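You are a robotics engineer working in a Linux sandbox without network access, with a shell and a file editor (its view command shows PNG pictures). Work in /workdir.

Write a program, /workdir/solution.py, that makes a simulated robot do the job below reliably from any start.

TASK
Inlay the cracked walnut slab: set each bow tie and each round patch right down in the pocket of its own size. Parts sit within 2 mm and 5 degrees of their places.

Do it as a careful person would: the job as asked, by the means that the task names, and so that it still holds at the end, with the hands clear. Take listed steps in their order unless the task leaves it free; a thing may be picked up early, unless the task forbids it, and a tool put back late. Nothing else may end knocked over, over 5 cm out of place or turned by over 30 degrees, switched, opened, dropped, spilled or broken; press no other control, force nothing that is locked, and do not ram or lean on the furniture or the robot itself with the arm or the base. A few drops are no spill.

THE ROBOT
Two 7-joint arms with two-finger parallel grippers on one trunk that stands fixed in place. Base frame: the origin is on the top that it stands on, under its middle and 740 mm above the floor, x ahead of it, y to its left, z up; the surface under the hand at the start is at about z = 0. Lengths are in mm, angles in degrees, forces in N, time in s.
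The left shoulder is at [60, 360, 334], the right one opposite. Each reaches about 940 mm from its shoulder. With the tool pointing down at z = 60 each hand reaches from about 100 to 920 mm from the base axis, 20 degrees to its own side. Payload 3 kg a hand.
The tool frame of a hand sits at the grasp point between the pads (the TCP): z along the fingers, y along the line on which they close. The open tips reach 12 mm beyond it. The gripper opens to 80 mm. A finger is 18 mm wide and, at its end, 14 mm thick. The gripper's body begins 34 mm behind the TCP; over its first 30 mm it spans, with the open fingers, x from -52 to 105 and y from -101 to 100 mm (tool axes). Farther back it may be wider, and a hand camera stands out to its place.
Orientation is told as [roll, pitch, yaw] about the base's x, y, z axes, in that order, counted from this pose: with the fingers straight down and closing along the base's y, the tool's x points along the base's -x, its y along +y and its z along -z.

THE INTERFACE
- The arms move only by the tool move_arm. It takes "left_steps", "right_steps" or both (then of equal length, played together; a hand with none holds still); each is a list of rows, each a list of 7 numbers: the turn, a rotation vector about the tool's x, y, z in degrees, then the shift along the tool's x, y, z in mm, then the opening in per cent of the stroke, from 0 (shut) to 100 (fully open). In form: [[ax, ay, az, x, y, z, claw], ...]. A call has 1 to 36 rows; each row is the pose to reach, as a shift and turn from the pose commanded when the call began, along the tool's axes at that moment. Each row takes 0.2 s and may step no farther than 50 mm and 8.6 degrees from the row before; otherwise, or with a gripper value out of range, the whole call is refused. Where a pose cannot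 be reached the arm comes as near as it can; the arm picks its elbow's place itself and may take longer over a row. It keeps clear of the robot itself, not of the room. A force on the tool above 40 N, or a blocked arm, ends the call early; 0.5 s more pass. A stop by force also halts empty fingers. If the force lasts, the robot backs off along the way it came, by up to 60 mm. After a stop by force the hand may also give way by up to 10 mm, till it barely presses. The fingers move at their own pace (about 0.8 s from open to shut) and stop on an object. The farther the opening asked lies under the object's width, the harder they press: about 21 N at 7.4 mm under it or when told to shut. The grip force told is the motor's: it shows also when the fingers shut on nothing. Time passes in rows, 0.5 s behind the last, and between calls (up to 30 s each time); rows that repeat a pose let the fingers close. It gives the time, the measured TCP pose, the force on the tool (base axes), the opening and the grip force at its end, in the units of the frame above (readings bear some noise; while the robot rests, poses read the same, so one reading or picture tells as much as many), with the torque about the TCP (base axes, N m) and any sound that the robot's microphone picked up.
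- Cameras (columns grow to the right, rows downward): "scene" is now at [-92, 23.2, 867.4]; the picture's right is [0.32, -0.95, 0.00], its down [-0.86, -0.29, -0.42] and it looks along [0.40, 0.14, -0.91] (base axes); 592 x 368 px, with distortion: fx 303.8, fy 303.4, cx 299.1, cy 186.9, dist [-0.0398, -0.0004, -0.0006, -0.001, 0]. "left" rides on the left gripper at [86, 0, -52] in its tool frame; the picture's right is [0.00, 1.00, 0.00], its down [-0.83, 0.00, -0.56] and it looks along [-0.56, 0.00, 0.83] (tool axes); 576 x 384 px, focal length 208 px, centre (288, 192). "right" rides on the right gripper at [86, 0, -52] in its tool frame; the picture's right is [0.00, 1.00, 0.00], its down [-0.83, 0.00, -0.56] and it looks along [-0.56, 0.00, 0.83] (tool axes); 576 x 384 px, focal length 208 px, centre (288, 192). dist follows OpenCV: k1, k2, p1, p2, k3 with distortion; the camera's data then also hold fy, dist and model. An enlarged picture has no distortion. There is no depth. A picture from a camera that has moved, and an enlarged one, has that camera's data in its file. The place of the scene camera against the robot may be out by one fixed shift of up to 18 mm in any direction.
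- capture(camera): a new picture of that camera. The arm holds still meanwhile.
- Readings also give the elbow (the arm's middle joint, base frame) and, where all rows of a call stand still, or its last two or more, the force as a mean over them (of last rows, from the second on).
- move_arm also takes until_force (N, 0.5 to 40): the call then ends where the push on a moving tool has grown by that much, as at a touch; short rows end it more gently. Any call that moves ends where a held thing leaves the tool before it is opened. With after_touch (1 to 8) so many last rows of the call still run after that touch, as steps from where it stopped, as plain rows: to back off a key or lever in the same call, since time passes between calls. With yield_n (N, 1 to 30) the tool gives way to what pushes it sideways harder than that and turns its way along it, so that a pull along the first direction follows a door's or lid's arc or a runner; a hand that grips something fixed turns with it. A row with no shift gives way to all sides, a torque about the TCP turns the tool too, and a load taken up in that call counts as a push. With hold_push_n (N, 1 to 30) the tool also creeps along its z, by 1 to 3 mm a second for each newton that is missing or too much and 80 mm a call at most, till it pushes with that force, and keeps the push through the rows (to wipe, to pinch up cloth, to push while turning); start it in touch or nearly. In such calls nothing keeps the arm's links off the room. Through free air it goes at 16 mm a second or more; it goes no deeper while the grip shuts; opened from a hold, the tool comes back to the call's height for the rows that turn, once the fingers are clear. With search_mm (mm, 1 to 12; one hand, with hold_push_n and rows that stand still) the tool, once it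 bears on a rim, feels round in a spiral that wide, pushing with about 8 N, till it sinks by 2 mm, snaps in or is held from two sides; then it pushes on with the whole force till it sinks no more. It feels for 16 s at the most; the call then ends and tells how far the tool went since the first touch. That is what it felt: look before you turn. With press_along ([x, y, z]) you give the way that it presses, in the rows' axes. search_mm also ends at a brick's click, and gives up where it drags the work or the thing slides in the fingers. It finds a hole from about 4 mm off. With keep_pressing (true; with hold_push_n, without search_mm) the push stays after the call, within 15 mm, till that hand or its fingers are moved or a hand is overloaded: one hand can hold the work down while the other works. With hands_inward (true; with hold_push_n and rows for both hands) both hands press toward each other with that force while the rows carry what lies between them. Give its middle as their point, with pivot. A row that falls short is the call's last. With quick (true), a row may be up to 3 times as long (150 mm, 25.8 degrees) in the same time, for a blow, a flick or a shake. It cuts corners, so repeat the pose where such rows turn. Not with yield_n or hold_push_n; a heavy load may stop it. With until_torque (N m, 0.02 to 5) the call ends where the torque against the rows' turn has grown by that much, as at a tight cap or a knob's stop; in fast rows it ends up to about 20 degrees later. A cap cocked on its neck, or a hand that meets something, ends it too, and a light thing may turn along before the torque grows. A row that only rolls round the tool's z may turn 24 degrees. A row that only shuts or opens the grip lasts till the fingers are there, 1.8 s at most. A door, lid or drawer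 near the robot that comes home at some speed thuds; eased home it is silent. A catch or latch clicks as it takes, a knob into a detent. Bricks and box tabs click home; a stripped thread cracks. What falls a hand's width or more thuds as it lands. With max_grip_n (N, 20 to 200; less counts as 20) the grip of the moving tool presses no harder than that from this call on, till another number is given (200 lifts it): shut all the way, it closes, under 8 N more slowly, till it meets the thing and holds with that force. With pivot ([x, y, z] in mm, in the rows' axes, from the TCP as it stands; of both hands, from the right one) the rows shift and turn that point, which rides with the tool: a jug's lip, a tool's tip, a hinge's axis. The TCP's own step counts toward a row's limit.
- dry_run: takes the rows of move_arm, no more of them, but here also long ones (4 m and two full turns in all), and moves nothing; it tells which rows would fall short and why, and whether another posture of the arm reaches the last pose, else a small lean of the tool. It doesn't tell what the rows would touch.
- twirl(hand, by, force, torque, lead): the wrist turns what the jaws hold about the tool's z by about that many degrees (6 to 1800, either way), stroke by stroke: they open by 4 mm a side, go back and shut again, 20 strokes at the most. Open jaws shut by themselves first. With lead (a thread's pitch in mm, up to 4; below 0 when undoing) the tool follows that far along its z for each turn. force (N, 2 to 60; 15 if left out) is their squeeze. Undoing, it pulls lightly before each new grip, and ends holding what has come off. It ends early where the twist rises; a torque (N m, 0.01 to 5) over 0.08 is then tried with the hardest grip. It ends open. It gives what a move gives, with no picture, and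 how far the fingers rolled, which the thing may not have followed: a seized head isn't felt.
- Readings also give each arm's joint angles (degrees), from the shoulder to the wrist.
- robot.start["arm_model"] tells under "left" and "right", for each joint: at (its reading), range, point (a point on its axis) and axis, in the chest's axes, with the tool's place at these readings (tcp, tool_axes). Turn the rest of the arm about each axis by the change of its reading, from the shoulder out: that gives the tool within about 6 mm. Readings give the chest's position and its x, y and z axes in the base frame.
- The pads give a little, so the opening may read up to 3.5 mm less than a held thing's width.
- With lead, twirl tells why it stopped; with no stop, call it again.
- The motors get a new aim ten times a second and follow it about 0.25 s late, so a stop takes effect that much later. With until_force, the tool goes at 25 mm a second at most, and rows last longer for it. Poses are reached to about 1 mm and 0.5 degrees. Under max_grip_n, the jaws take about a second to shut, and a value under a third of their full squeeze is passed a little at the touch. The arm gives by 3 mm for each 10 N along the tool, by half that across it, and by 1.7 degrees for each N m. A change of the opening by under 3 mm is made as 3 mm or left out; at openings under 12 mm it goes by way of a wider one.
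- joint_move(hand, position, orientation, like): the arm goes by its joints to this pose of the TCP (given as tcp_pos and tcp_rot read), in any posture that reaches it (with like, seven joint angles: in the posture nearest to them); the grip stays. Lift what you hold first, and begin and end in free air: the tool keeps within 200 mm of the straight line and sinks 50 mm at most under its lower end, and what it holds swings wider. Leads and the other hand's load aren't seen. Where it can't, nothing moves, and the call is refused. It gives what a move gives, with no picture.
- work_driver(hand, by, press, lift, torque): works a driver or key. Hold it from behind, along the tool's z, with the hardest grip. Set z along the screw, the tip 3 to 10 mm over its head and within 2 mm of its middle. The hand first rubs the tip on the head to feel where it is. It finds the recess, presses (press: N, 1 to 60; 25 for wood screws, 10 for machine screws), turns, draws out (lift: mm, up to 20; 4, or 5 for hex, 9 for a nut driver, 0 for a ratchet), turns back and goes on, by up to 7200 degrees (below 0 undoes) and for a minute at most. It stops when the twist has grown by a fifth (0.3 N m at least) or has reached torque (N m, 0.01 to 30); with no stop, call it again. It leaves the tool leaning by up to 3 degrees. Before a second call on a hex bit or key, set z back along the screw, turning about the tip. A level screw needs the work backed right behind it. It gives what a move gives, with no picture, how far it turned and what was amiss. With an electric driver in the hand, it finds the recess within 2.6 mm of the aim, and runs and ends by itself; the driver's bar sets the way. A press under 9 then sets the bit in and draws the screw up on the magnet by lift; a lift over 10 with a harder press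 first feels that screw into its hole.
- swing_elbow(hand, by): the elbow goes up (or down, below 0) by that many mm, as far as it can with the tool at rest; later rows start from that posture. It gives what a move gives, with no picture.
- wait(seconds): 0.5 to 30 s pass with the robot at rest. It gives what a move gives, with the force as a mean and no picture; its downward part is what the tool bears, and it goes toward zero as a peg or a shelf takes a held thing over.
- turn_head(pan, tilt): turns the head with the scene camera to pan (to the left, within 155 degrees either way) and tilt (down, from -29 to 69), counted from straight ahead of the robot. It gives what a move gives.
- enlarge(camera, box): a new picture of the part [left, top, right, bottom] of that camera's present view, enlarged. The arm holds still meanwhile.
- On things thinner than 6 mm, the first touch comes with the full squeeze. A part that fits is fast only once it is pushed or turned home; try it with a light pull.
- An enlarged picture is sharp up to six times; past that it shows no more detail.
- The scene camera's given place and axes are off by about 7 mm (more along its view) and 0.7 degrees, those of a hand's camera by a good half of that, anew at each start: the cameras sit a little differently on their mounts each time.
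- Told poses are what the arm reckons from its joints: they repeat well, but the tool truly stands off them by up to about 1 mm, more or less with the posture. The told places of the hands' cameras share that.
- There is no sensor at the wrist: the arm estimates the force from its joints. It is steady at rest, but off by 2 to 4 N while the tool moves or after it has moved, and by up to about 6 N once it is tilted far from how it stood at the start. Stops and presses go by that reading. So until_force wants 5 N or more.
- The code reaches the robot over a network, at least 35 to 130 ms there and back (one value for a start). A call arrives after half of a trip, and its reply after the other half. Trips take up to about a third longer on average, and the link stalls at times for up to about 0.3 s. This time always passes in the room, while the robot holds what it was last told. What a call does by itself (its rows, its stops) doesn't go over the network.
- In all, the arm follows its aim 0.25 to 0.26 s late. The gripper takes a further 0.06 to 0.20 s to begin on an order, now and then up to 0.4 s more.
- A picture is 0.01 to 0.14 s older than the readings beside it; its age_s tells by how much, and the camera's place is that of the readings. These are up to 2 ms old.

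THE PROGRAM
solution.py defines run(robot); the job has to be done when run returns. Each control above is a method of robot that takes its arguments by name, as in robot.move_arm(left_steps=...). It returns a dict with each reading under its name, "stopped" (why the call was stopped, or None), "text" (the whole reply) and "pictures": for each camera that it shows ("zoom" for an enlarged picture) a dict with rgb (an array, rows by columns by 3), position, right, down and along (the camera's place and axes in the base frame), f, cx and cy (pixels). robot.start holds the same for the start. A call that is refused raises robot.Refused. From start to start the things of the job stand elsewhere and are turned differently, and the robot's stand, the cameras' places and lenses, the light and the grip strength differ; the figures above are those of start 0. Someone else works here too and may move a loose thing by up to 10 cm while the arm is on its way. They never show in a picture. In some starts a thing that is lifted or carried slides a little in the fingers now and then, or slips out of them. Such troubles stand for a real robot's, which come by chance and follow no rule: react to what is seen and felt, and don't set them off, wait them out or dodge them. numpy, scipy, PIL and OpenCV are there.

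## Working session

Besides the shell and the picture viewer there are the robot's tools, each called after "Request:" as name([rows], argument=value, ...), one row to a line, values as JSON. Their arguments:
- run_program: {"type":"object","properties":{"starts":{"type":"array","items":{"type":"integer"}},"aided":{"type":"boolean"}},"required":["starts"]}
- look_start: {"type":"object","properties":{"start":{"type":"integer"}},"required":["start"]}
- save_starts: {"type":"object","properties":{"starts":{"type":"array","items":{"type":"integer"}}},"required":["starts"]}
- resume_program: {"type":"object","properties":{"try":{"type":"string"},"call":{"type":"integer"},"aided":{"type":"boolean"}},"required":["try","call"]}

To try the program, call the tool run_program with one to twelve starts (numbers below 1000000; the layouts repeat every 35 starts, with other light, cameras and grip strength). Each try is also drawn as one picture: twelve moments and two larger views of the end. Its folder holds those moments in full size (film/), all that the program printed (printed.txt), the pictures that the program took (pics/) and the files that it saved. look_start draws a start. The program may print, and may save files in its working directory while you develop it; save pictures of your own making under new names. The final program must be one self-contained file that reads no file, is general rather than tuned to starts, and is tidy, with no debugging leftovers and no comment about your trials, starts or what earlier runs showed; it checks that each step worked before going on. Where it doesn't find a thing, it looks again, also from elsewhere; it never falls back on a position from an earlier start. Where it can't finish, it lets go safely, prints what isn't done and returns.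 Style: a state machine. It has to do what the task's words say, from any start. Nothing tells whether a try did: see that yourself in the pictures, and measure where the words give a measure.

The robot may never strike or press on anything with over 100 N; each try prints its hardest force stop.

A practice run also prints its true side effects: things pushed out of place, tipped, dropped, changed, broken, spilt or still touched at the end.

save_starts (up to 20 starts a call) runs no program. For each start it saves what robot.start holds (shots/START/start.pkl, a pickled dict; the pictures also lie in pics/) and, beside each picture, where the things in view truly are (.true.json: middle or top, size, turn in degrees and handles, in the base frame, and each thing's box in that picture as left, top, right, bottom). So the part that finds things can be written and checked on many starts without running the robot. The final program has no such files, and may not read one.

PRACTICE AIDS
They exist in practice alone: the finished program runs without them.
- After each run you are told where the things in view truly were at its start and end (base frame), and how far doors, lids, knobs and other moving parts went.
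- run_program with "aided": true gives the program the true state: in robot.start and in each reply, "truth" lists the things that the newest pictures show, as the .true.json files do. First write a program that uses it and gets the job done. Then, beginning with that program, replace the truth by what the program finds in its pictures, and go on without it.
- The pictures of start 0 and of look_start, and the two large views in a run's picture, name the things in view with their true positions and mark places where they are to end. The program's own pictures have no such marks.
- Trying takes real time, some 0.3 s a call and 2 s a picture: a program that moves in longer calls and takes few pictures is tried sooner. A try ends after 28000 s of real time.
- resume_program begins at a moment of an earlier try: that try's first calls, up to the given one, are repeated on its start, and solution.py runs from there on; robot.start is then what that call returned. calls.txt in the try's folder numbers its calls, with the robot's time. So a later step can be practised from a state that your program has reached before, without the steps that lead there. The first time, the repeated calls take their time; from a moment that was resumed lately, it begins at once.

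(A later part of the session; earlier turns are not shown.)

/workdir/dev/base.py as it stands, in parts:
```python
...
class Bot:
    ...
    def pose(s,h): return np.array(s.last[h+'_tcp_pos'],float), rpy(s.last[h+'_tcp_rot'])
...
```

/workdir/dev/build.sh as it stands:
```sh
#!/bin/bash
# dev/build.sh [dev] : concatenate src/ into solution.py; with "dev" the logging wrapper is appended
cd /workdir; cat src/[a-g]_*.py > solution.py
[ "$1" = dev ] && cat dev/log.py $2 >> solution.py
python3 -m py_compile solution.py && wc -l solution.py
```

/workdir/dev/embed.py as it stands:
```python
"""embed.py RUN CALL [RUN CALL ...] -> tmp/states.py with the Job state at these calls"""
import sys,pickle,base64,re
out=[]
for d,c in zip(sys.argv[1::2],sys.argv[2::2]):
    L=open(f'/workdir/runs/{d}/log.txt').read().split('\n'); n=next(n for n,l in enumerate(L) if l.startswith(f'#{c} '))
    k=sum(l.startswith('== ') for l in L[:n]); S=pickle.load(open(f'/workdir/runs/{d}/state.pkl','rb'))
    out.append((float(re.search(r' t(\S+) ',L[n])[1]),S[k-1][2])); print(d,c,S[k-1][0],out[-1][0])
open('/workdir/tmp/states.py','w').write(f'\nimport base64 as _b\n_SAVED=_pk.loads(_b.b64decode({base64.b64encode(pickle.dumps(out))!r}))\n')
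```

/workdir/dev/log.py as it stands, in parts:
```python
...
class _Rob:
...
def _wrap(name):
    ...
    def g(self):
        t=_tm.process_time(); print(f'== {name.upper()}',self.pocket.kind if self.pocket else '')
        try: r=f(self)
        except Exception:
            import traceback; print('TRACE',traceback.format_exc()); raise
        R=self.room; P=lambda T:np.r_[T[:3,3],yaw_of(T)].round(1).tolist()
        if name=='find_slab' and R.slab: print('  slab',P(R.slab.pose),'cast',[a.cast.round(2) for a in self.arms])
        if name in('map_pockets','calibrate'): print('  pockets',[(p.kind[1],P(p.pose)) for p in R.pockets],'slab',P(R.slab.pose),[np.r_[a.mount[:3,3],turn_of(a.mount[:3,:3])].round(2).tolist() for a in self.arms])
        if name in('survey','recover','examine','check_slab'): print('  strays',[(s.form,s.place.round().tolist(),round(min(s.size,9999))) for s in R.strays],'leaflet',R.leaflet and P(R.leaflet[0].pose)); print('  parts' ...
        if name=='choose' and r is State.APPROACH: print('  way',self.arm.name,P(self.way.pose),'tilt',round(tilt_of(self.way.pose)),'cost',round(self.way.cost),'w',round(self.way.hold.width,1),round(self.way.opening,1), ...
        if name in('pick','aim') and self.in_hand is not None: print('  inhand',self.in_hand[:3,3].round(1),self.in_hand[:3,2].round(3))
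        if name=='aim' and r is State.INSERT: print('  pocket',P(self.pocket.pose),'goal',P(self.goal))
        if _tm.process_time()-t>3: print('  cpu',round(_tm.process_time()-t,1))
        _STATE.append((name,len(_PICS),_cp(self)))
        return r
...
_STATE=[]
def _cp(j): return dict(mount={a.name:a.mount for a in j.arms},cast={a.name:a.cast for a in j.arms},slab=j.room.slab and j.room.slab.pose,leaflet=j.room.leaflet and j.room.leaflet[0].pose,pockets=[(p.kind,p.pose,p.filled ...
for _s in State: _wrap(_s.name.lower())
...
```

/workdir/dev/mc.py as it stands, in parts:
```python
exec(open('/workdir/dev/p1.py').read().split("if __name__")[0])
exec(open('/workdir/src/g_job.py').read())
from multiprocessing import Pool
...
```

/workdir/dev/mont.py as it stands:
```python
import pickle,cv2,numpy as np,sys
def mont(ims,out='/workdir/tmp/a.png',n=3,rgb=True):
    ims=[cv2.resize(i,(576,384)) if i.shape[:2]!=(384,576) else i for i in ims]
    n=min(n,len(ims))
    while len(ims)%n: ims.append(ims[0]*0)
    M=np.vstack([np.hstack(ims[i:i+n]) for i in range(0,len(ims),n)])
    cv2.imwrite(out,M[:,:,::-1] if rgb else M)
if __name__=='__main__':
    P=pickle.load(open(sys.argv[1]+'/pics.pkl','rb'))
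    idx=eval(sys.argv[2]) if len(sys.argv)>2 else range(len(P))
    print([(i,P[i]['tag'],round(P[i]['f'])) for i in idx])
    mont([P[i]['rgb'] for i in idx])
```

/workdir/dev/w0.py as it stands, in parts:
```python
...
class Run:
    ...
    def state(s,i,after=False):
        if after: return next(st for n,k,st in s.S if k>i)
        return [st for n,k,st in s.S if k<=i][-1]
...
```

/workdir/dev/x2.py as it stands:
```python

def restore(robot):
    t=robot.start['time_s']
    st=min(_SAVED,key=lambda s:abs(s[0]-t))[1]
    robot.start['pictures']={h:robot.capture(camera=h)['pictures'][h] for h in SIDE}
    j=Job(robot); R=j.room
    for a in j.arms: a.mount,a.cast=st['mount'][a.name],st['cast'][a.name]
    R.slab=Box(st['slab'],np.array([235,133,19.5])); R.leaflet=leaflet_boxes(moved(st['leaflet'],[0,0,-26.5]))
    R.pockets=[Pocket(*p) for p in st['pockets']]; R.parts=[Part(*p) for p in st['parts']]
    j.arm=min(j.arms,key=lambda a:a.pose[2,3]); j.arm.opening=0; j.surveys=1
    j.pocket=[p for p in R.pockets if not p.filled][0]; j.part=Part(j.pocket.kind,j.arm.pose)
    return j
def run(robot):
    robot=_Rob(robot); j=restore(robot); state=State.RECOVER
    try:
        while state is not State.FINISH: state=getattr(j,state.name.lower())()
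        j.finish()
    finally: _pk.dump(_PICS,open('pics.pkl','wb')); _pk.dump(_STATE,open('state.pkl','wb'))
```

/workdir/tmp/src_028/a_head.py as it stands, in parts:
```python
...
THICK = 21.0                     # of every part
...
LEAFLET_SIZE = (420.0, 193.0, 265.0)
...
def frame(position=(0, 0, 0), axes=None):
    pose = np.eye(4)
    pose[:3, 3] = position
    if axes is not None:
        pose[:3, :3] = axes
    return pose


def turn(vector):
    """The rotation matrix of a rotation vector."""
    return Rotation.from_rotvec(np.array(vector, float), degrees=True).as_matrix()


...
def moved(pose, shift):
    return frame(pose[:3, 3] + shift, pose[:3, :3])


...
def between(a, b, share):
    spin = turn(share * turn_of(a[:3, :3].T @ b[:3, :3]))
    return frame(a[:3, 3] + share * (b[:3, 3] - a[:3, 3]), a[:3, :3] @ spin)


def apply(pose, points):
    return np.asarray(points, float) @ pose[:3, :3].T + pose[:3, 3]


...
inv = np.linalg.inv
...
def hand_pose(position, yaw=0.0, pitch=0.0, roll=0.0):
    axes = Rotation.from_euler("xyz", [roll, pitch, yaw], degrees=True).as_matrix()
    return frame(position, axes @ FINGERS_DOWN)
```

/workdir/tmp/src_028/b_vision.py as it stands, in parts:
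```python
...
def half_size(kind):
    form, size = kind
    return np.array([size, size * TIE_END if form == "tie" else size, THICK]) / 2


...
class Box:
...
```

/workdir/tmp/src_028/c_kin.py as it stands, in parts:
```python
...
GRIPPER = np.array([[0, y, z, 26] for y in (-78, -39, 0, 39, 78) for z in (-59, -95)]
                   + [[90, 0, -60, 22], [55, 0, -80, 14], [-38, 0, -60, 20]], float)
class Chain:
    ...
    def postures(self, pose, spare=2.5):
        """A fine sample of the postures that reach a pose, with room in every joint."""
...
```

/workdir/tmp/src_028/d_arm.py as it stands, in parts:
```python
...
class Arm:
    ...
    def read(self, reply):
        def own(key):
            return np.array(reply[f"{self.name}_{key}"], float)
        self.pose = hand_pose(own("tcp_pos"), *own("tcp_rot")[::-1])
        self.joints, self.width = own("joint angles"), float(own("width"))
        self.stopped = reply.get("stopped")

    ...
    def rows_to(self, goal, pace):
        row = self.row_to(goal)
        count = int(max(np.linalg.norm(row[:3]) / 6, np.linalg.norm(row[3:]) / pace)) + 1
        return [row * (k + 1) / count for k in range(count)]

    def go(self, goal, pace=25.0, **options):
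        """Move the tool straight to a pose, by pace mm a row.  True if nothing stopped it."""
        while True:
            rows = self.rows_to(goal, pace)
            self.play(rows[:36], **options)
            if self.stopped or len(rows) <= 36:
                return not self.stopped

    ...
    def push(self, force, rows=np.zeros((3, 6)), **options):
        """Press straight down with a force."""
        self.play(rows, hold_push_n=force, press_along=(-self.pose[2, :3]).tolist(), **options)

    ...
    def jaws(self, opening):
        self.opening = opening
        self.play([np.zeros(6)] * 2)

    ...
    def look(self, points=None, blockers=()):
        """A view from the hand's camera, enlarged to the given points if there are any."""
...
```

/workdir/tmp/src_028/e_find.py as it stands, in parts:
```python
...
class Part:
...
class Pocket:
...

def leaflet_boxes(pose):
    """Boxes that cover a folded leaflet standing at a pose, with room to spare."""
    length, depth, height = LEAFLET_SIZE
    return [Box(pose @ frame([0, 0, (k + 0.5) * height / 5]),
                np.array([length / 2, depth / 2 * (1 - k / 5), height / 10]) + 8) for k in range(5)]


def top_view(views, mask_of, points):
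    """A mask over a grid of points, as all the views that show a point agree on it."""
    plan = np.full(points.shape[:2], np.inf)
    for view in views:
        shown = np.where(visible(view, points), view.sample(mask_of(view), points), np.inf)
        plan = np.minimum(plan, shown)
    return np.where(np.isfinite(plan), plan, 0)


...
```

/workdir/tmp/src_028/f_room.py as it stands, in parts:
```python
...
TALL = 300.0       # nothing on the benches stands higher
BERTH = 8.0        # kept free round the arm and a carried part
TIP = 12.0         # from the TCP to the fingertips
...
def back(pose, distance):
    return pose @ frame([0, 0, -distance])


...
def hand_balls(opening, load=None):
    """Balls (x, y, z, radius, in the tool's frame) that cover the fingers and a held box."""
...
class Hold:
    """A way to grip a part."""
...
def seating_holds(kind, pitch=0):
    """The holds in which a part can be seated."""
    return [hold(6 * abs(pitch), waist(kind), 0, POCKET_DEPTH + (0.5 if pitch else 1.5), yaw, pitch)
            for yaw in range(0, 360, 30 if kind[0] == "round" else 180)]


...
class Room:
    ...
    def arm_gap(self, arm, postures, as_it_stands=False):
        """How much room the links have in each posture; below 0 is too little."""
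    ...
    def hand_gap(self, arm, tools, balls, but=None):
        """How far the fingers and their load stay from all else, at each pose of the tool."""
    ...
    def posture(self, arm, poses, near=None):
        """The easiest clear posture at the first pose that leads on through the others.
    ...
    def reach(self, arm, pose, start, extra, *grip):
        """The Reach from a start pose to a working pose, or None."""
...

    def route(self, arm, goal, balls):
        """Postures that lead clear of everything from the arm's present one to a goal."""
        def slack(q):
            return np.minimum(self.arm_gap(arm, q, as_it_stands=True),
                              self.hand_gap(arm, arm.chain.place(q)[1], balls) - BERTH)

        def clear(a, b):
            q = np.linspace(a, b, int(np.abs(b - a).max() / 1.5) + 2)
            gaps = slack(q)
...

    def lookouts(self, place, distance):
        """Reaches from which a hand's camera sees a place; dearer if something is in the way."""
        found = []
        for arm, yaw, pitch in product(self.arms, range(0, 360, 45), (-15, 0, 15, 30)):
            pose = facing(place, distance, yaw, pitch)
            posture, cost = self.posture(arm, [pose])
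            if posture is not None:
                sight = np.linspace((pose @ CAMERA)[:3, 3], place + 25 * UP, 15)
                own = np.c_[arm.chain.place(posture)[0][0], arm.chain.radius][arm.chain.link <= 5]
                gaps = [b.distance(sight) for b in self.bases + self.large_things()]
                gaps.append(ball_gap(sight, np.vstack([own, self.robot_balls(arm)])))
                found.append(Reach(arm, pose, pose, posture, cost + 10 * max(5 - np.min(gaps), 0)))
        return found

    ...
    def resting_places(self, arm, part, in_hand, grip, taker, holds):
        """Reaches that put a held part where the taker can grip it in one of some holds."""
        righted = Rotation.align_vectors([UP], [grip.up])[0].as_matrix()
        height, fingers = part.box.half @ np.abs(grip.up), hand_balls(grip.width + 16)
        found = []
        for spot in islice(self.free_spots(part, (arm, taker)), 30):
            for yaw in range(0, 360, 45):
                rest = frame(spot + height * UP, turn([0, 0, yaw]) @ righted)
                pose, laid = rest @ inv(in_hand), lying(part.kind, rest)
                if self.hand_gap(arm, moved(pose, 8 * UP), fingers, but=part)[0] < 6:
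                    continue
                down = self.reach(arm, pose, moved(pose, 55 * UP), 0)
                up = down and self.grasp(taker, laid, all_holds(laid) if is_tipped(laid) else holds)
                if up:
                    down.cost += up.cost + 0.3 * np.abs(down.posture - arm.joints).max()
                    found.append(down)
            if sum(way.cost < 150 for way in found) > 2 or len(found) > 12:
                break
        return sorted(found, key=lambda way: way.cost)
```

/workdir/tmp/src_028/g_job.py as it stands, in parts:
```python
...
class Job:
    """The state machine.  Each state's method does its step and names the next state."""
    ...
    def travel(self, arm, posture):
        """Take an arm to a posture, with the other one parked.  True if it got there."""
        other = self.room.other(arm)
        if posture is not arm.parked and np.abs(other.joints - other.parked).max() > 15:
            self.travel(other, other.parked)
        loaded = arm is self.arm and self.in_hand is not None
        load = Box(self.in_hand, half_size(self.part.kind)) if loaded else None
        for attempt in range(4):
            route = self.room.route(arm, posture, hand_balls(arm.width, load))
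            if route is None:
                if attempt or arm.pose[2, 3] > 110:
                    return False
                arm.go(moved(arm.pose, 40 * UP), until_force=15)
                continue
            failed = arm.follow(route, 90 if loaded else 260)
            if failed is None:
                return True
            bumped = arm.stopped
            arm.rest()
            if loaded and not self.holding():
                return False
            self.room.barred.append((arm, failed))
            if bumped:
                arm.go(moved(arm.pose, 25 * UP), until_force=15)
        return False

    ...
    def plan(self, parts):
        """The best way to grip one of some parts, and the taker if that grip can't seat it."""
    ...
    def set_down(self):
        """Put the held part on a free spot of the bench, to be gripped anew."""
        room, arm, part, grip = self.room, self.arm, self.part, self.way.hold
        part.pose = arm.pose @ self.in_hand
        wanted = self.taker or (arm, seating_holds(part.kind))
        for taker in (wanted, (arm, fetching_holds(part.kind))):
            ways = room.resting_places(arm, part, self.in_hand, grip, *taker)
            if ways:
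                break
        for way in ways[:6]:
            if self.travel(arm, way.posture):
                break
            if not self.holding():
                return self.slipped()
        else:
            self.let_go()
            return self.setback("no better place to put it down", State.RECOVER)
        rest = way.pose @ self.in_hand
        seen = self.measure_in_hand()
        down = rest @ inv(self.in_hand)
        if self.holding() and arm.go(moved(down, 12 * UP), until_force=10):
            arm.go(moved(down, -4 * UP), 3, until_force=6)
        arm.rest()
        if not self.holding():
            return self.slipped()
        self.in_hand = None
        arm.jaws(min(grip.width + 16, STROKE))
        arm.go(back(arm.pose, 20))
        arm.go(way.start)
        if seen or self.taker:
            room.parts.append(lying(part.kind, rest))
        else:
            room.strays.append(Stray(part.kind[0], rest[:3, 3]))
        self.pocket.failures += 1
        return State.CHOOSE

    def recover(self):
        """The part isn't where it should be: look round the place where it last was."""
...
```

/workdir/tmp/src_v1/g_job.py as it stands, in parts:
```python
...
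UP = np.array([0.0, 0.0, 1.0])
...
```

View /workdir/runs/028_start49/film.png

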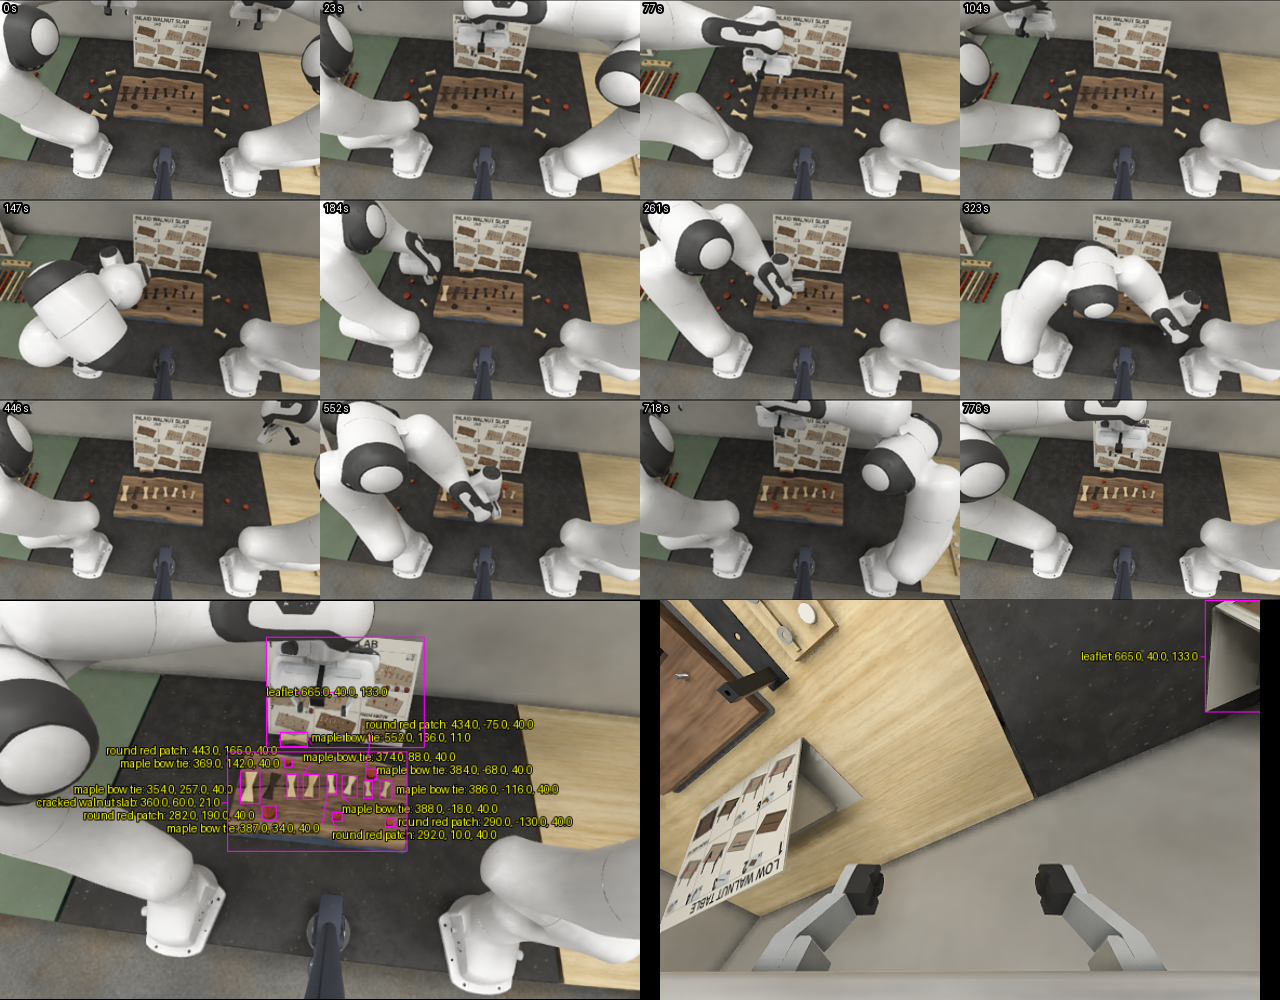

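```bash
cd /workdir
cat > dev/s2.py <<'E'
import re,sys,numpy as np
H=[]
for d in sys.argv[1:]:
    st=None
    for n,l in enumerate(open(d+'/log.txt')):
        if l.startswith('== '):
            st=l.split()[1]
            if st in('CARRY','SET_DOWN'): H.append([0,0,d[5:],n+1,st])
        m=re.match(r'#\d+ t\S+ joint \w  (\[.*?\]) (\[.*?\])',l)
        if m and st in('CARRY','SET_DOWN'): H[-1][0]=max(H[-1][0],eval(m[1])[2]); H[-1][1]+=1
for k in('CARRY','SET_DOWN'):
    z=np.array([h[0] for h in H if h[4]==k]); print(k,len(z),np.percentile(z,[25,50,75,90,95,99,100]),'hops',np.percentile([h[1] for h in H if h[4]==k],[50,90,100]))
print(sorted(H)[::-1][:12])
E
python3 dev/s2.py runs/02[2348]_*; grep -h "leant\|blocked" runs/0[12]*/log.txt | grep -o "\['.*" | cut -c1-120 | sort | uniq -c; grep "leant\|blocked" runs/0[12]*/log.txt | cut -c1-200; cat dev/p1.py
```

```text
CARRY 655 [ 99.5  100.9  120.2  149.3  150.1  258.38 400.3 ] hops [ 5.  9. 13.]
SET_DOWN 85 [ 79.6   119.6   126.8   247.5   400.3   400.532 400.7  ] hops [ 7. 13. 16.]
[[400.7, 14, '022_start8', 342, 'SET_DOWN'], [400.5, 15, '024_start38', 376, 'SET_DOWN'], [400.4, 13, '024_start46', 426, 'SET_DOWN'], [400.3, 16, '028_start61', 149, 'SET_DOWN'], [400.3, 15, '028_start58', 336, 'SET_DOWN'], [400.3, 15, '024_start46', 291, 'SET_DOWN'], [400.3, 12, '022_start18', 98, 'CARRY'], [400.1, 14, '022_start18', 329, 'SET_DOWN'], [400.0, 15, '022_start26', 149, 'SET_DOWN'], [399.8, 13, '028_start54', 108, 'CARRY'], [395.8, 13, '024_start42', 191, 'CARRY'], [301.1, 9, '024_start42', 710, 'CARRY']]
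      1 ['stops so far: 1', "stopped in row 1 (left hand): the arm was blocked (arm near the robot's body); the commanded pose i
      1 ['the left forearm leant on something, up to 4 N', 'stopped in row 9 (left hand): the force on the tool changed by as mu
runs/028_start56/log.txt:#439 t673.5 move_ l {'until_force': 6} [118.8, -219.0, 18.4] [0.0, -30.3, -89.9] F [0.0, 3.5, 1.1] w 28.9 q [82, 40, -2, 131, -14, -22, 6] ['the left forearm leant on somethin
runs/028_start56/log.txt:#441 t676.0 move_ l {'until_force': 15} [119.3, -212.9, 29.1] [0.0, -30.3, -89.9] F [0.7, 0.9, 0.6] w 42.8 q [82, 38, -2, 133, -14, -22, 6] ['stops so far: 1', "stopped in row
import os,pickle,time,sys,glob,json
for f in sorted(glob.glob('/workdir/src/[a-f]_*.py')): exec(compile(open(f).read(),f,'exec'))
LAY=[(('tie',96),355,157,4),(('tie',84),367,97,-8),(('tie',72),370,41,7),(('tie',72),375,-13,-5),(('tie',60),388,-67,10),(('tie',60),389,-119,-12),(('tie',48),385,-169,8),(('tie',48),387,-217,-15),(('round',35),283,89,0),(('round',30),435,-176,0),(('round',25),293,-91,0),(('round',20),444,64,0),(('round',20),291,-231,0)]
def world(s):
    class R: start=pickle.load(open(f'/workdir/shots/{s}/start.pkl','rb'))
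    T={}
    L=[t for f in glob.glob(f'/workdir/shots/{s}/pics/*.true.json') for t in json.load(open(f))['things']]
    for f in glob.glob(f'/workdir/runs/00[67]_start{s}/truth.pkl'): L+=pickle.load(open(f,'rb'))
    for t in L: T[(t['name'],tuple(t['centre']))]=t
    T=list(T.values())
    arms=[Arm(R,h) for h in SIDE]; room=Room(arms)
    sl=[t for t in T if 'slab' in t['name']]
    c=np.array(sl[0]['centre'][:2]) if sl else np.array([310,-190.])
    room.slab=Box(upright([*c,19.5],90),np.array([235,133,19.5]))
    lf=[t for t in T if t['name']=='leaflet' and abs(t['centre'][1]-c[1])<300]
    room.leaflet=leaflet_boxes(upright([*lf[0]['centre'][:2],0],lf[0]['yaw']) if lf else upright([c[0]+290,c[1],0],90))
    room.pockets=[Pocket(k,upright([x-360+c[0],y+40+c[1],39],a)) for k,x,y,a in LAY]
    for t in T:
        if 'bow tie' in t['name'] or 'round red' in t['name']:
            room.parts.append(Part(('tie' if 'tie' in t['name'] else 'round',int(round(t['size'][0]))),upright([*t['centre'][:2],10.5],t['yaw'])))
    return room,bool(lf)
if __name__=='__main__':
  for s in eval(sys.argv[1]):
    room,lf=world(s); t0=time.time(); out=[]; n=len(room.parts)
    if os.environ.get('Q1'):
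        for a in room.arms:
            q1=float(os.environ['Q1']); a.parked=np.array([q1,-3,-32-q1,116,0,70,0.])
    park={a:a.parked for a in room.arms}
    for a in room.arms: a.joints=park[a]
    def go(a,q,balls):
        room.other(a).joints=park[room.other(a)]
        r=room.route(a,q,balls)
        if r is None and len(sys.argv)>2:
            for x in (a.joints,q): print('  X',x.round(),a.chain.place(x)[1][0,:3,3].round(),room.arm_gap(a,x).round(),room.arm_gap(a,x,True).round(),room.hand_gap(a,a.chain.place(x)[1],balls).round())
        a.joints=q
        return 'X' if r is None else str(len(r))
    for pk in room.pockets:
        P=[p for p in room.parts if p.kind==pk.kind]
        if not P: out.append('-'); pk.filled=True; continue
        w=waist(pk.kind); opts=[]; INS=[]
        for pitch in (0,15,-15):
            if pitch and (INS or pk.kind[0]=='tie') and (opts or pk.kind[0]=='tie'): break
            Hs=seating_holds(pk.kind,pitch)
            for a in room.arms:
                i=room.insertion(a,pk,None,inv(Hs[0].tool),w)
                if i:
                    INS.append(i); opts+=[(g.cost+i.cost,p,g,i) for p in P for g in [room.grasp(a,p,Hs)] if g]
        if opts:
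            c,p,g,i=min(opts,key=lambda o:o[0]); a=g.arm; ins={a:i}; r=go(a,g.posture,hand_balls(g.opening)); room.parts.remove(p); a.joints=room.posture(a,[moved(g.pose,[0,0,42])],near=g.posture)[0]
            r+=go(a,ins[a].posture,hand_balls(g.hold.width,Box(inv(g.pose)@p.pose,half_size(p.kind))))
            if g.cost>120 or ins[a].cost>120 or 'X' in r or tilt_of(g.pose)>1: out.append(f'{a.name[0]}t{tilt_of(g.pose):.0f}:{g.cost:.0f}+{ins[a].cost:.0f}/{r}')
        else:
            tk=cheapest(INS)
            if not tk: out.append('NOINS'); room.parts.remove(P[0]); continue
            TP=round(tilt_of(tk.pose)); tk=tk.arm; TP=TP if TP==0 or room.insertion(tk,pk,None,inv(seating_holds(pk.kind,TP)[0].tool),w) else -TP
            opts=[(g.cost,p,g) for a in room.arms for p in P for g in [room.grasp(a,p,fetching_holds(p.kind))] if g]
            if not opts: out.append(f'NOGRASP{pk.kind}{[p.pose[:2,3] for p in P]}'); room.parts.remove(P[0]); continue
            c,p,g=min(opts,key=lambda o:o[0]); a=g.arm; r=go(a,g.posture,hand_balls(g.opening)); H=inv(g.pose)@p.pose
            d=next(iter(room.resting_places(a,p,H,g.hold,tk,seating_holds(p.kind,TP))),None); room.parts.remove(p)
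            if d is None: out.append('NOREST'); continue
            r+=go(a,d.posture,hand_balls(g.hold.width,Box(H,half_size(p.kind))))
            out.append(f'[{a.name[0]}{g.cost:.0f} t{tilt_of(g.pose):.0f} w{g.hold.width:.0f} {p.pose[0,3]:.0f},{p.pose[1,3]:.0f} {d.cost:.0f}@{d.pose[0,3]:.0f},{d.pose[1,3]:.0f}/{r} {tk.name[0]}]')
        pk.filled=True
    print(s,n,'' if lf else 'nolf',' '.join(out),f'{time.time()-t0:.0f}s',flush=True)
```

```bash
cd /workdir; cat > dev/w1.py <<'E'
"""offline: the Job as it stood at a line of a run's log"""
exec(open('/workdir/dev/w0.py').read())
import re
np.set_printoptions(suppress=True,precision=1,linewidth=200)
def job_at(d,line):
    L=open(f'/workdir/runs/{d}/log.txt').read().split('\n'); k=sum(l.startswith('== ') for l in L[:line-1]); S=pickle.load(open(f'/workdir/runs/{d}/state.pkl','rb')); st=S[k-1][2]
    class R: start=pickle.load(open(f'/workdir/shots/0/start.pkl','rb'))
    j=Job(R); r=j.room
    for a in j.arms: a.joints=a.parked
    r.slab=Box(st['slab'],np.array([235,133,19.5]))
    lf=st['leaflet']; r.leaflet=leaflet_boxes(moved(lf,[0,0,-26.5]) if lf[2,3]<30 else lf@frame([0,0,-lf[2,3]]))
    r.pockets=[Pocket(*p) for p in st['pockets']]; r.parts=[Part(*p) for p in st['parts']]; j.in_hand=st['in_hand']
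    m=next(m for l in L[:line-1][::-1] for m in [re.match(r'#\d+ t\S+ (?:joint|move_) (\w) .*?(\[[^][]*\]) (\[[^][]*\]) F .* w (\S+) q (\[.*?\])',l)] if m)
    a=j.arm=j.arms[m[1]=='r']; a.joints=np.array(eval(m[5]),float); a.width=float(m[4]); a.pose=hand_pose(eval(m[2]),*eval(m[3])[::-1])
    q=a.chain.postures(a.pose,0)
    if len(q): a.joints=q[np.abs(q-a.joints).max(1).argmin()]
    kind=eval(L[line-1].split(' ',2)[2]); j.pocket=next((p for p in r.pockets if p.kind==kind and not p.filled),None)
    if j.in_hand is not None: j.part=Part(kind,a.pose@j.in_hand)
    return j,L
E
cat > dev/p6.py <<'E'
exec(open('/workdir/dev/w1.py').read())
j,L=job_at('028_start56',643); r,a=j.room,j.arm; print(L[642],a.joints,[l for l in L[620:642] if 'way' in l])
load=Box(j.in_hand,half_size(j.part.kind)); balls=hand_balls(a.width,load)
print('gaps',r.arm_gap(a,a.joints,True),r.hand_gap(a,a.pose,balls))
grip=Hold(0,inv(j.in_hand),30)
for taker in j.arms:
    t=time.time(); ways=r.resting_places(a,j.part,j.in_hand,grip,taker,seating_holds(j.part.kind)); print(taker.name,len(ways),time.time()-t)
    for w in ways[:3]:
        t=time.time(); ro=r.route(a,w.posture,balls); print(w.pose[:3,3],round(w.cost),w.posture,ro and len(ro),time.time()-t)
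E
python3 dev/p6.py
```

```text
== SET_DOWN ('round', 30) [ 78.7  34.    2.7 134.5 -10.  -18.7   1. ] []
gaps [-1.6] [26.]
left 0 9.993780374526978
right 0 6.201643466949463
```

```bash
cd /workdir; cat > dev/ed.py <<'E'
def edit(p,*pairs):
    p='/workdir/src/'+p; s=open(p).read()
    for a,b in pairs:
        assert s.count(a)>=1,(p,a)
        s=s.replace(a,b)
    open(p,'w').write(s)
def block(p,start,end,new):
    p='/workdir/src/'+p; s=open(p).read(); i=s.index(start); j=s.index(end,i) if end else len(s)
    open(p,'w').write(s[:i]+new+s[j:])
E
python3 - <<'E'
exec(open('/workdir/dev/ed.py').read())
block('f_room.py','    def route(self','    def lookouts(','''    def stopovers(self, arm, ends):
        """Postures near two others, between them and all round the arm, to make a route of."""
        tools, found = arm.chain.place(ends)[1], []
        shifts = [[0, 0, z] for z in (30, 80, 180, 330)]
        shifts += [turn([0, 0, bearing]) @ [120, 0, 50] for bearing in range(0, 360, 60)]
        for (q, tool), shift in product(zip(ends, tools), shifts):
            found.append(self.posture(arm, [moved(tool, shift)], near=q)[0])
        for share in (0.25, 0.5, 0.75):
            q = ends[0] + share * (ends[1] - ends[0])
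            for tool in (between(*tools, share), arm.chain.place(q)[1][0]):
                found.append(self.posture(arm, [moved(tool, (LOW - tool[2, 3]) * UP)], near=q)[0])
        for bearing in arm.side * np.arange(-60, 91, 30):
            for radius, z in ((400, LOW), (400, 400), (560, LOW)):
                place = arm.chain.shoulder * [1, 1, 0] + turn([0, 0, bearing]) @ [radius, 0, z]
                found.append(self.posture(arm, [hand_pose(place, bearing)])[0])
        return np.reshape([q for q in found if q is not None], (-1, 7))

    def route(self, arm, goal, balls, ceiling=np.inf):
        """Postures that lead clear of everything from the arm's present one to a goal.

        The tool stays under a ceiling as far as it can.
        """
        def slack(q):
            return np.minimum(self.arm_gap(arm, q, as_it_stands=True),
                              self.hand_gap(arm, arm.chain.place(q)[1], balls) - BERTH)

        def toll(q):
            return 4 * np.maximum(arm.chain.place(q)[1][:, 2, 3] - ceiling, 0)

        def leg_toll(a, b):
            q = np.linspace(a, b, int(np.abs(b - a).max() / 1.5) + 2)
            gaps = slack(q)
            clear = (gaps >= np.minimum(np.linspace(gaps[0], gaps[-1], len(q)), 0) - 1).all()
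            return toll(q).max() if clear else np.inf
        ends = np.array([arm.joints, goal])
        if slack(goal)[0] < -BERTH:
            return None
        if leg_toll(*ends) <= toll(ends).max():
            return [goal]
        nodes = np.vstack([ends, self.stopovers(arm, ends)])
        nodes = nodes[(slack(nodes) > 0) | (np.arange(len(nodes)) < 2)]
        places = arm.chain.place(nodes)[1][:, :3, 3]
        length = (np.abs(nodes[:, None] - nodes).max(-1) + 10
                  + 0.3 * np.linalg.norm(places[:, None] - places, axis=-1))
        tolls, checked = np.maximum.outer(toll(nodes), toll(nodes)), set()
        while True:
            came_from = dijkstra(length + tolls, indices=1, return_predecessors=True)[1]
            path = [0]
            while came_from[path[-1]] >= 0:
                path.append(came_from[path[-1]])
            if path[-1] != 1:
                return None
            legs = [(a, b) for a, b in zip(path, path[1:]) if (a, b) not in checked]
            if not legs:
                return list(nodes[path[1:]])
            for a, b in legs:
                tolls[a, b] = tolls[b, a] = leg_toll(nodes[a], nodes[b])
                checked |= {(a, b), (b, a)}

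''')
edit('f_room.py',
('''BERTH = 8.0 ''','''LOW = 120.0        # at this height a held part just clears the slab and what is in it
BERTH = 8.0 '''),
('''        """Reaches that put a held part where the taker can grip it in one of some holds."""
''','''        """Reaches that bring a held part just over a spot where the taker can grip it anew."""
'''),
('spot + height * UP, turn','spot + (height + 5) * UP, turn'),
('self.hand_gap(arm, moved(pose, 8 * UP), fingers, but=part)[0] < 6','self.hand_gap(arm, moved(pose, 3 * UP), fingers, but=part)[0] < 6'),
('down = self.reach(arm, pose, moved(pose, 55 * UP), 0)','down = self.reach(arm, pose, moved(pose, 50 * UP), 0)'))
edit('g_job.py',
('''            route = self.room.route(arm, posture, hand_balls(arm.width, load))
''','''            route = self.room.route(arm, posture, hand_balls(arm.width, load),
                                    LOW + 5 if loaded else np.inf)
'''),
('''        for way in ways[:6]:
''','''        for way in ways[:6] + [self.way]:  # failing all else, back to where it came from
'''),
('''moved(down, 12 * UP), until_force=10):
            arm.go(moved(down, -4 * UP), 3, until_force=6)''','''moved(down, 7 * UP), until_force=10):
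            arm.go(moved(down, -9 * UP), 3, until_force=6)'''),
('''        if seen or self.taker:
''','''        if (seen or self.taker) and way is not self.way:
'''))
block('e_find.py','def leaflet_boxes','def top_view','''def leaflet_boxes(pose):
    """The two leaning sheets of a folded leaflet standing at a pose, with room to spare."""
    length, depth, height = LEAFLET_SIZE
    lean = np.degrees(np.arctan2(depth / 2, height))
    half = np.array([length / 2 + 10, 4, np.hypot(depth / 2, height) / 2 + 6])
    return [Box(pose @ frame([0, s * depth / 4, height / 2], turn([s * lean, 0, 0])), half)
            for s in (-1, 1)]


''')
E
sed -i "s/leaflet=j.room.leaflet and j.room.leaflet\[0\].pose/leaflet=j.room.leaflet and _lf(j.room.leaflet)/; s/R.leaflet and P(R.leaflet\[0\].pose)/R.leaflet and P(_lf(R.leaflet))/" dev/log.py
echo 'def _lf(b): return upright([*(b[0].pose[:2,3]+b[1].pose[:2,3])/2,26.5],yaw_of(b[0].pose))' >> dev/log.py
cat > dev/p7.py <<'E'
exec(open('/workdir/dev/w1.py').read())
from multiprocessing import Pool
H=[]
for d in sorted(glob.glob('/workdir/runs/02[2348]_*')):
    st=None
    for n,l in enumerate(open(d+'/log.txt')):
        if l.startswith('== '):
            st=l.split()[1]
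            if st in('CARRY','SET_DOWN'): H.append([0,None,d.split('/')[-1],n+1,st])
        m=re.match(r'#\d+ t\S+ joint \w  (\[.*?\]) (\[.*?\]).* w (\S+) q (\[.*?\])',l)
        if m and st in('CARRY','SET_DOWN'): H[-1][0]=max(H[-1][0],eval(m[1])[2]); H[-1][1]=(eval(m[1]),eval(m[2]),eval(m[4]),float(m[3]))
def one(h):
    z,g,d,n,st=h; j,L=job_at(d,n); r,a=j.room,j.arm
    if j.in_hand is None: return None
    q=a.chain.postures(hand_pose(g[0],*g[1][::-1]),0); q=q[np.abs(q-g[2]).max(1).argmin()]
    t=time.time(); ro=r.route(a,q,hand_balls(a.width,Box(j.in_hand,half_size(j.part.kind))),LOW+5)
    if ro is None: return d,n,st,z,None,round(time.time()-t,1)
    Q=np.vstack([np.linspace(x,y,30) for x,y in zip([a.joints]+ro,ro)]); P=a.chain.place(Q)[1][:,:3,3]
    return d,n,st,z,round(P[:,2].max()),round(time.time()-t,1),len(ro),round(np.linalg.norm(np.diff(P,axis=0),axis=1).sum()),round(np.linalg.norm(P[0]-P[-1]))
with Pool(2) as p: O=[o for o in p.map(one,[h for h in H if h[0]>135 and h[1][3]>3],1) if o]
z=np.array([o[4] or 999 for o in O]); print(len(O),np.percentile(z,[25,50,75,90,100]),'time',np.percentile([o[5] for o in O],[50,100]))
for o in O:
    if o[3]>240 or (o[4] or 999)>160: print(*o)
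E
python3 dev/p6.py; time python3 dev/p7.py
```

```text
== SET_DOWN ('round', 30) [ 78.7  34.    2.7 134.5 -10.  -18.7   1. ] []
gaps [-1.6] [26.]
left 6 2.7210488319396973
[ 163.6 -143.7   24.6] 97 [  62.5   32.6   12.   112.4    8.7   63.1 -157. ] 2 0.4964604377746582
[ 160.8 -133.    24.6] 104 [ 66.6  25.8   5.2 149.2 -18.3 -25.1  -1. ] 1 0.009463787078857422
[ 283.6 -223.7   24.6] 106 [  64.3   50.3    2.2   78.7    8.8   80.2 -163. ] 2 0.4912424087524414
right 8 1.4394445419311523
[ 484.7 -275.3   24.6] 96 [  50.7   58.3   -0.3   68.4   37.8   56.6 -107. ] 2 0.4510526657104492
[ 515.3 -222.5   24.6] 120 [ 82.4  66.1 -38.4  67.3   6.   62.  103. ] 2 0.45867013931274414
[ 435.3 -222.5   24.6] 128 [ 97.7  63.4 -46.8  81.4  14.5  59.2 103. ] 2 0.4684765338897705
103 [120.  120.  122.5 136.2 231. ] time [0.5 2.4]
022_start18 98 CARRY 400.3 120 0.4 2 663 580
022_start18 329 SET_DOWN 400.1 121 0.7 2 834 740
022_start18 762 CARRY 246.1 127 0.4 2 515 488
022_start26 149 SET_DOWN 400.0 126 1.1 4 1157 851
022_start8 342 SET_DOWN 400.7 127 2.2 4 1032 722
024_start37 100 CARRY 279.1 120 0.6 3 718 550
024_start38 376 SET_DOWN 400.5 120 0.5 2 954 771
024_start42 191 CARRY 395.8 121 1.0 2 672 560
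024_start42 691 CARRY 230.9 231 0.0 1 502 484
024_start42 710 CARRY 301.1 231 0.0 1 323 220
024_start46 291 SET_DOWN 400.3 127 0.8 3 865 658
024_start46 426 SET_DOWN 400.4 124 0.7 4 702 667
024_start46 738 CARRY 270.8 127 0.6 3 560 529
028_start53 101 CARRY 278.5 120 0.4 2 662 568
028_start54 108 CARRY 399.8 120 0.5 3 604 568
028_start58 336 SET_DOWN 400.3 120 0.6 3 978 767
028_start61 149 SET_DOWN 400.3 144 1.3 4 1013 883
028_start64 697 CARRY 247.8 141 1.0 2 761 535
real	0m37.764s
user	1m12.273s
sys	0m1.177s
```

```bash
cd /workdir; cat > dev/x3.py <<'E'

def run(robot):
    robot=_Rob(robot); j=restore(robot); R=j.room; arm=j.arms[0]
    j.recover(); part=next(p for p in R.parts if p.kind==('tie',84)); print('plan',j.plan([part]))
    top=part.pose[:3,3]+THICK/2*UP
    for pitch in (-20,-25,-30,-35,-40):
        for yaw,s in ((0,1),(180,-1)):
            tool=hand_pose([0,0,0],yaw,s*pitch); tips=apply(tool,hand_balls(0)[:,:3]); low=tips[tips[:,2]<tips[:,2].min()+2].mean(0)
            pose=moved(tool,top-low); w=R.reach(arm,pose,back(pose,42),0)
            print(pitch,yaw,R.hand_gap(arm,pose,hand_balls(0),but=part),R.hand_gap(arm,pose,GRIPPER,but=part),w and w.cost)
            if w: break
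        if w: break
    j.travel(arm,w.posture); arm.jaws(0); arm.go(moved(pose,10*UP),until_force=10); arm.go(moved(pose,-5*UP),3,until_force=6)
    for k in range(3):
        arm.push(6,arm.rows_to(moved(arm.pose,[0,55,0]),6)); arm.look()
    arm.go(back(arm.pose,42)); j.part=part; part.pose=moved(part.pose,[0,165,0]); j.recover()
    _pk.dump(_PICS,open('pics.pkl','wb'))
E
python3 dev/embed.py 028_start49 118; dev/build.sh dev "tmp/states.py dev/x2.py dev/x3.py"
```

```text
028_start49 118 set_down 175.6
2147 solution.py
```

Request:
resume_program(try="028_start49", call=118)

```text
start 49: the program crashed; ended at 180 s after 5 calls; force stops 0; side effects: none; picture: runs/029_start49/film.png
truly, at the start (base frame, mm): maple bow tie middle [320.0, -275.0, 11.0], turned -99.0 degrees; maple bow tie middle [223.0, 378.0, 11.0], turned -104.0 degrees; maple bow tie middle [388.0, 387.0, 11.0], turned -61.0 degrees; maple bow tie middle [563.0, -228.0, 11.0], turned -123.0 degrees; maple bow tie middle [195.0, -270.0, 11.0], turned -119.0 degrees; maple bow tie middle [502.0, 381.0, 11.0], turned -67.0 degrees; maple bow tie middle [297.0, 370.0, 11.0], turned -131.0 degrees; maple bow tie middle [401.0, -254.0, 11.0], turned -68.0 degrees; round red patch middle [328.0, 479.0, 11.0], turned -103.0 degrees; round red patch middle [360.0, -418.0, 11.0], turned -65.0 degrees; round red patch middle [387.0, -320.0, 11.0], turned -7.0 degrees; round red patch middle [429.0, 476.0, 11.0], turned 53.0 degrees; round red patch middle [248.0, 501.0, 11.0], turned 107.0 degrees; leaflet middle [665.0, 40.0, 133.0], turned -91.0 degrees
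truly, at the end (base frame, mm): maple bow tie middle [354.0, 257.0, 40.0], turned 4.0 degrees; maple bow tie middle [552.0, 166.0, 11.0], turned -88.0 degrees; maple bow tie middle [455.0, 371.0, 11.0], turned -62.0 degrees; maple bow tie middle [563.0, -228.0, 11.0], turned -123.0 degrees; maple bow tie middle [195.0, -270.0, 11.0], turned -119.0 degrees; maple bow tie middle [502.0, 381.0, 11.0], turned -67.0 degrees; maple bow tie middle [297.0, 370.0, 11.0], turned -131.0 degrees; maple bow tie middle [401.0, -254.0, 11.0], turned -68.0 degrees; round red patch middle [328.0, 479.0, 11.0], turned -103.0 degrees; round red patch middle [360.0, -418.0, 11.0], turned -65.0 degrees; round red patch middle [387.0, -320.0, 11.0], turned -7.0 degrees; round red patch middle [429.0, 476.0, 11.0], turned 53.0 degrees; round red patch middle [248.0, 501.0, 11.0], turned 107.0 degrees; cracked walnut slab middle [360.0, 60.0, 21.0], turned -90.0 degrees; leaflet middle [665.0, 40.0, 133.0], turned -91.0 degrees
Traceback (most recent call last):
  File "solution.py", line 2143, in run
    j.travel(arm,w.posture); arm.jaws(0); arm.go(moved(pose,10*UP),until_force=10); arm.go(moved(pose,-5*UP),3,until_force=6)
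                 ^^^^^^^^^
AttributeError: 'NoneType' object has no attribute 'posture'
```

```bash
cd /workdir; cut -c1-200 runs/029_start49/log.txt; cat > dev/p8.py <<'E'
exec(open('/workdir/dev/w1.py').read())
j,L=job_at('028_start49',166); print(L[165]); R=j.room; part=next(p for p in R.parts if p.kind==('tie',84)); top=part.pose[:3,3]+THICK/2*UP
print([ (b.pose.round(2),b.half) for b in R.leaflet][0])
for arm in j.arms:
  for pitch in (-15,-25,-35,-45,-55):
    for yaw,s in ((0,1),(180,-1)):
        tool=hand_pose([0,0,0],yaw,s*pitch); tips=apply(tool,hand_balls(0)[:,:3]); low=tips[tips[:,2]<tips[:,2].min()+2].mean(0)
        pose=moved(tool,top-low); q=arm.chain.postures(pose); g=R.arm_gap(arm,q) if len(q) else [-99]
        print(arm.name,pitch,yaw,pose[:3,2].round(2),R.hand_gap(arm,pose,hand_balls(0),but=part),R.hand_gap(arm,pose,GRIPPER,but=part),len(q),np.max(g).round(1))
E
python3 dev/p8.py
```

```text
#1 capture left pic0
#2 capture right pic1
== RECOVER ('tie', 84)
#3 t177.7 joint l  [440.2, 252.2, 280.9] [0.2, 29.9, -45.2] F [1.1, -0.5, 1.1] w 0.0 q [16, -6, 5, 131, -11, 82, -20] 
#4 t179.5 move_ l  [440.2, 252.4, 280.7] [0.2, 30.0, -45.0] F [1.1, -0.4, 1.1] w 79.6 q [16, -6, 5, 131, -11, 82, -20] 
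#5 enlarge left pic2
  strays [('tie', [466.0, 216.0, 50.0], 61)] leaflet [667.9, 49.4, 26.5, 89.0]
  parts 12 [(84, [550.1, 167.2, 10.5, -87.9]), (72, [562.4, -228.0, 10.6, 57.1]), (72, [453.9, 372.2, 10.3, -61.2]), (60, [500.8, 382.8, 10.4, -66.8]), (60, [194.0, -270.1, 10.5, 61.3]), (48, [400.1, 
plan (None, None)
-20 0 [11.07146458] [-7.96126834] None
-20 180 [11.07146458] [-25.55663505] None
-25 0 [12.13244121] [-8.96816848] None
-25 180 [12.13244121] [-15.97852076] None
-30 0 [13.29025179] [-18.13642087] None
-30 180 [13.29025179] [-5.96126834] None
-35 0 [14.53608468] [-27.4709941] None
-35 180 [14.53608468] [-10.3149251] None
-40 0 [15.86045834] [-36.90084642] None
-40 180 [15.86045834] [-15.70688682] None
== CHOOSE ('tie', 84)
(array([[  0. ,  -0.9,  -0.3, 716.1],
       [  1. ,   0. ,   0. ,  48.5],
       [  0. ,  -0.3,   0.9, 132.5],
       [  0. ,   0. ,   0. ,   1. ]]), array([220.,   4., 147.]))
left -15 0 [ 0.3  0.  -1. ] [10.1] [7.9] 144 3.9
left -15 180 [ 0.3 -0.  -1. ] [10.1] [-15.3] 130 -19.3
left -25 0 [ 0.4  0.  -0.9] [12.1] [-9.] 275 -12.9
left -25 180 [ 0.4 -0.  -0.9] [12.1] [-16.] 257 -20.0
left -35 0 [ 0.6  0.  -0.8] [14.5] [-27.5] 211 -31.4
left -35 180 [ 0.6 -0.  -0.8] [14.5] [4.4] 202 0.4
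left -45 0 [ 0.7  0.  -0.7] [17.2] [-36.6] 123 -40.6
left -45 180 [ 0.7 -0.  -0.7] [17.2] [-7.6] 129 -11.5
left -55 0 [ 0.8  0.  -0.6] [20.2] [-26.] 69 -30.0
left -55 180 [ 0.8 -0.  -0.6] [20.2] [-20.4] 93 -24.4
right -15 0 [ 0.3  0.  -1. ] [10.1] [7.9] 57 3.9
right -15 180 [ 0.3 -0.  -1. ] [10.1] [-15.3] 57 -19.3
right -25 0 [ 0.4  0.  -0.9] [12.1] [-9.] 71 -12.9
right -25 180 [ 0.4 -0.  -0.9] [12.1] [-16.] 71 -20.0
right -35 0 [ 0.6  0.  -0.8] [14.5] [-27.5] 87 -31.4
right -35 180 [ 0.6 -0.  -0.8] [14.5] [4.4] 87 0.4
right -45 0 [ 0.7  0.  -0.7] [17.2] [-36.6] 93 -40.6
right -45 180 [ 0.7 -0.  -0.7] [17.2] [-7.6] 105 -11.5
right -55 0 [ 0.8  0.  -0.6] [20.2] [-26.] 77 -30.0
right -55 180 [ 0.8 -0.  -0.6] [20.2] [-20.4] 110 -24.4
```

```bash
cd /workdir; sed -i 's/for pitch in (-20,-25,-30,-35,-40)/for pitch in (-15,-12,-35)/' dev/x3.py; dev/build.sh dev "tmp/states.py dev/x2.py dev/x3.py"
```

```text
2147 solution.py
```

Request:
resume_program(try="028_start49", call=118)

```text
start 49: the program crashed; ended at 180 s after 5 calls; force stops 0; side effects: none; picture: runs/030_start49/film.png
truly, at the start (base frame, mm): maple bow tie middle [320.0, -275.0, 11.0], turned -99.0 degrees; maple bow tie middle [223.0, 378.0, 11.0], turned -104.0 degrees; maple bow tie middle [388.0, 387.0, 11.0], turned -61.0 degrees; maple bow tie middle [563.0, -228.0, 11.0], turned -123.0 degrees; maple bow tie middle [195.0, -270.0, 11.0], turned -119.0 degrees; maple bow tie middle [502.0, 381.0, 11.0], turned -67.0 degrees; maple bow tie middle [297.0, 370.0, 11.0], turned -131.0 degrees; maple bow tie middle [401.0, -254.0, 11.0], turned -68.0 degrees; round red patch middle [328.0, 479.0, 11.0], turned -103.0 degrees; round red patch middle [360.0, -418.0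, 11.0], turned -65.0 degrees; round red patch middle [387.0, -320.0, 11.0], turned -7.0 degrees; round red patch middle [429.0, 476.0, 11.0], turned 53.0 degrees; round red patch middle [248.0, 501.0, 11.0], turned 107.0 degrees; leaflet middle [665.0, 40.0, 133.0], turned -91.0 degrees
truly, at the end (base frame, mm): maple bow tie middle [354.0, 257.0, 40.0], turned 4.0 degrees; maple bow tie middle [552.0, 166.0, 11.0], turned -88.0 degrees; maple bow tie middle [455.0, 371.0, 11.0], turned -62.0 degrees; maple bow tie middle [563.0, -228.0, 11.0], turned -123.0 degrees; maple bow tie middle [195.0, -270.0, 11.0], turned -119.0 degrees; maple bow tie middle [502.0, 381.0, 11.0], turned -67.0 degrees; maple bow tie middle [297.0, 370.0, 11.0], turned -131.0 degrees; maple bow tie middle [401.0, -254.0, 11.0], turned -68.0 degrees; round red patch middle [328.0, 479.0, 11.0], turned -103.0 degrees; round red patch middle [360.0, -418.0, 11.0], turned -65.0 degrees; round red patch middle [387.0, -320.0, 11.0], turned -7.0 degrees; round red patch middle [429.0, 476.0, 11.0], turned 53.0 degrees; round red patch middle [248.0, 501.0, 11.0], turned 107.0 degrees; cracked walnut slab middle [360.0, 60.0, 21.0], turned -90.0 degrees; leaflet middle [665.0, 40.0, 133.0], turned -91.0 degrees
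Traceback (most recent call last):
  File "solution.py", line 2143, in run
    j.travel(arm,w.posture); arm.jaws(0); arm.go(moved(pose,10*UP),until_force=10); arm.go(moved(pose,-5*UP),3,until_force=6)
                 ^^^^^^^^^
AttributeError: 'NoneType' object has no attribute 'posture'
```

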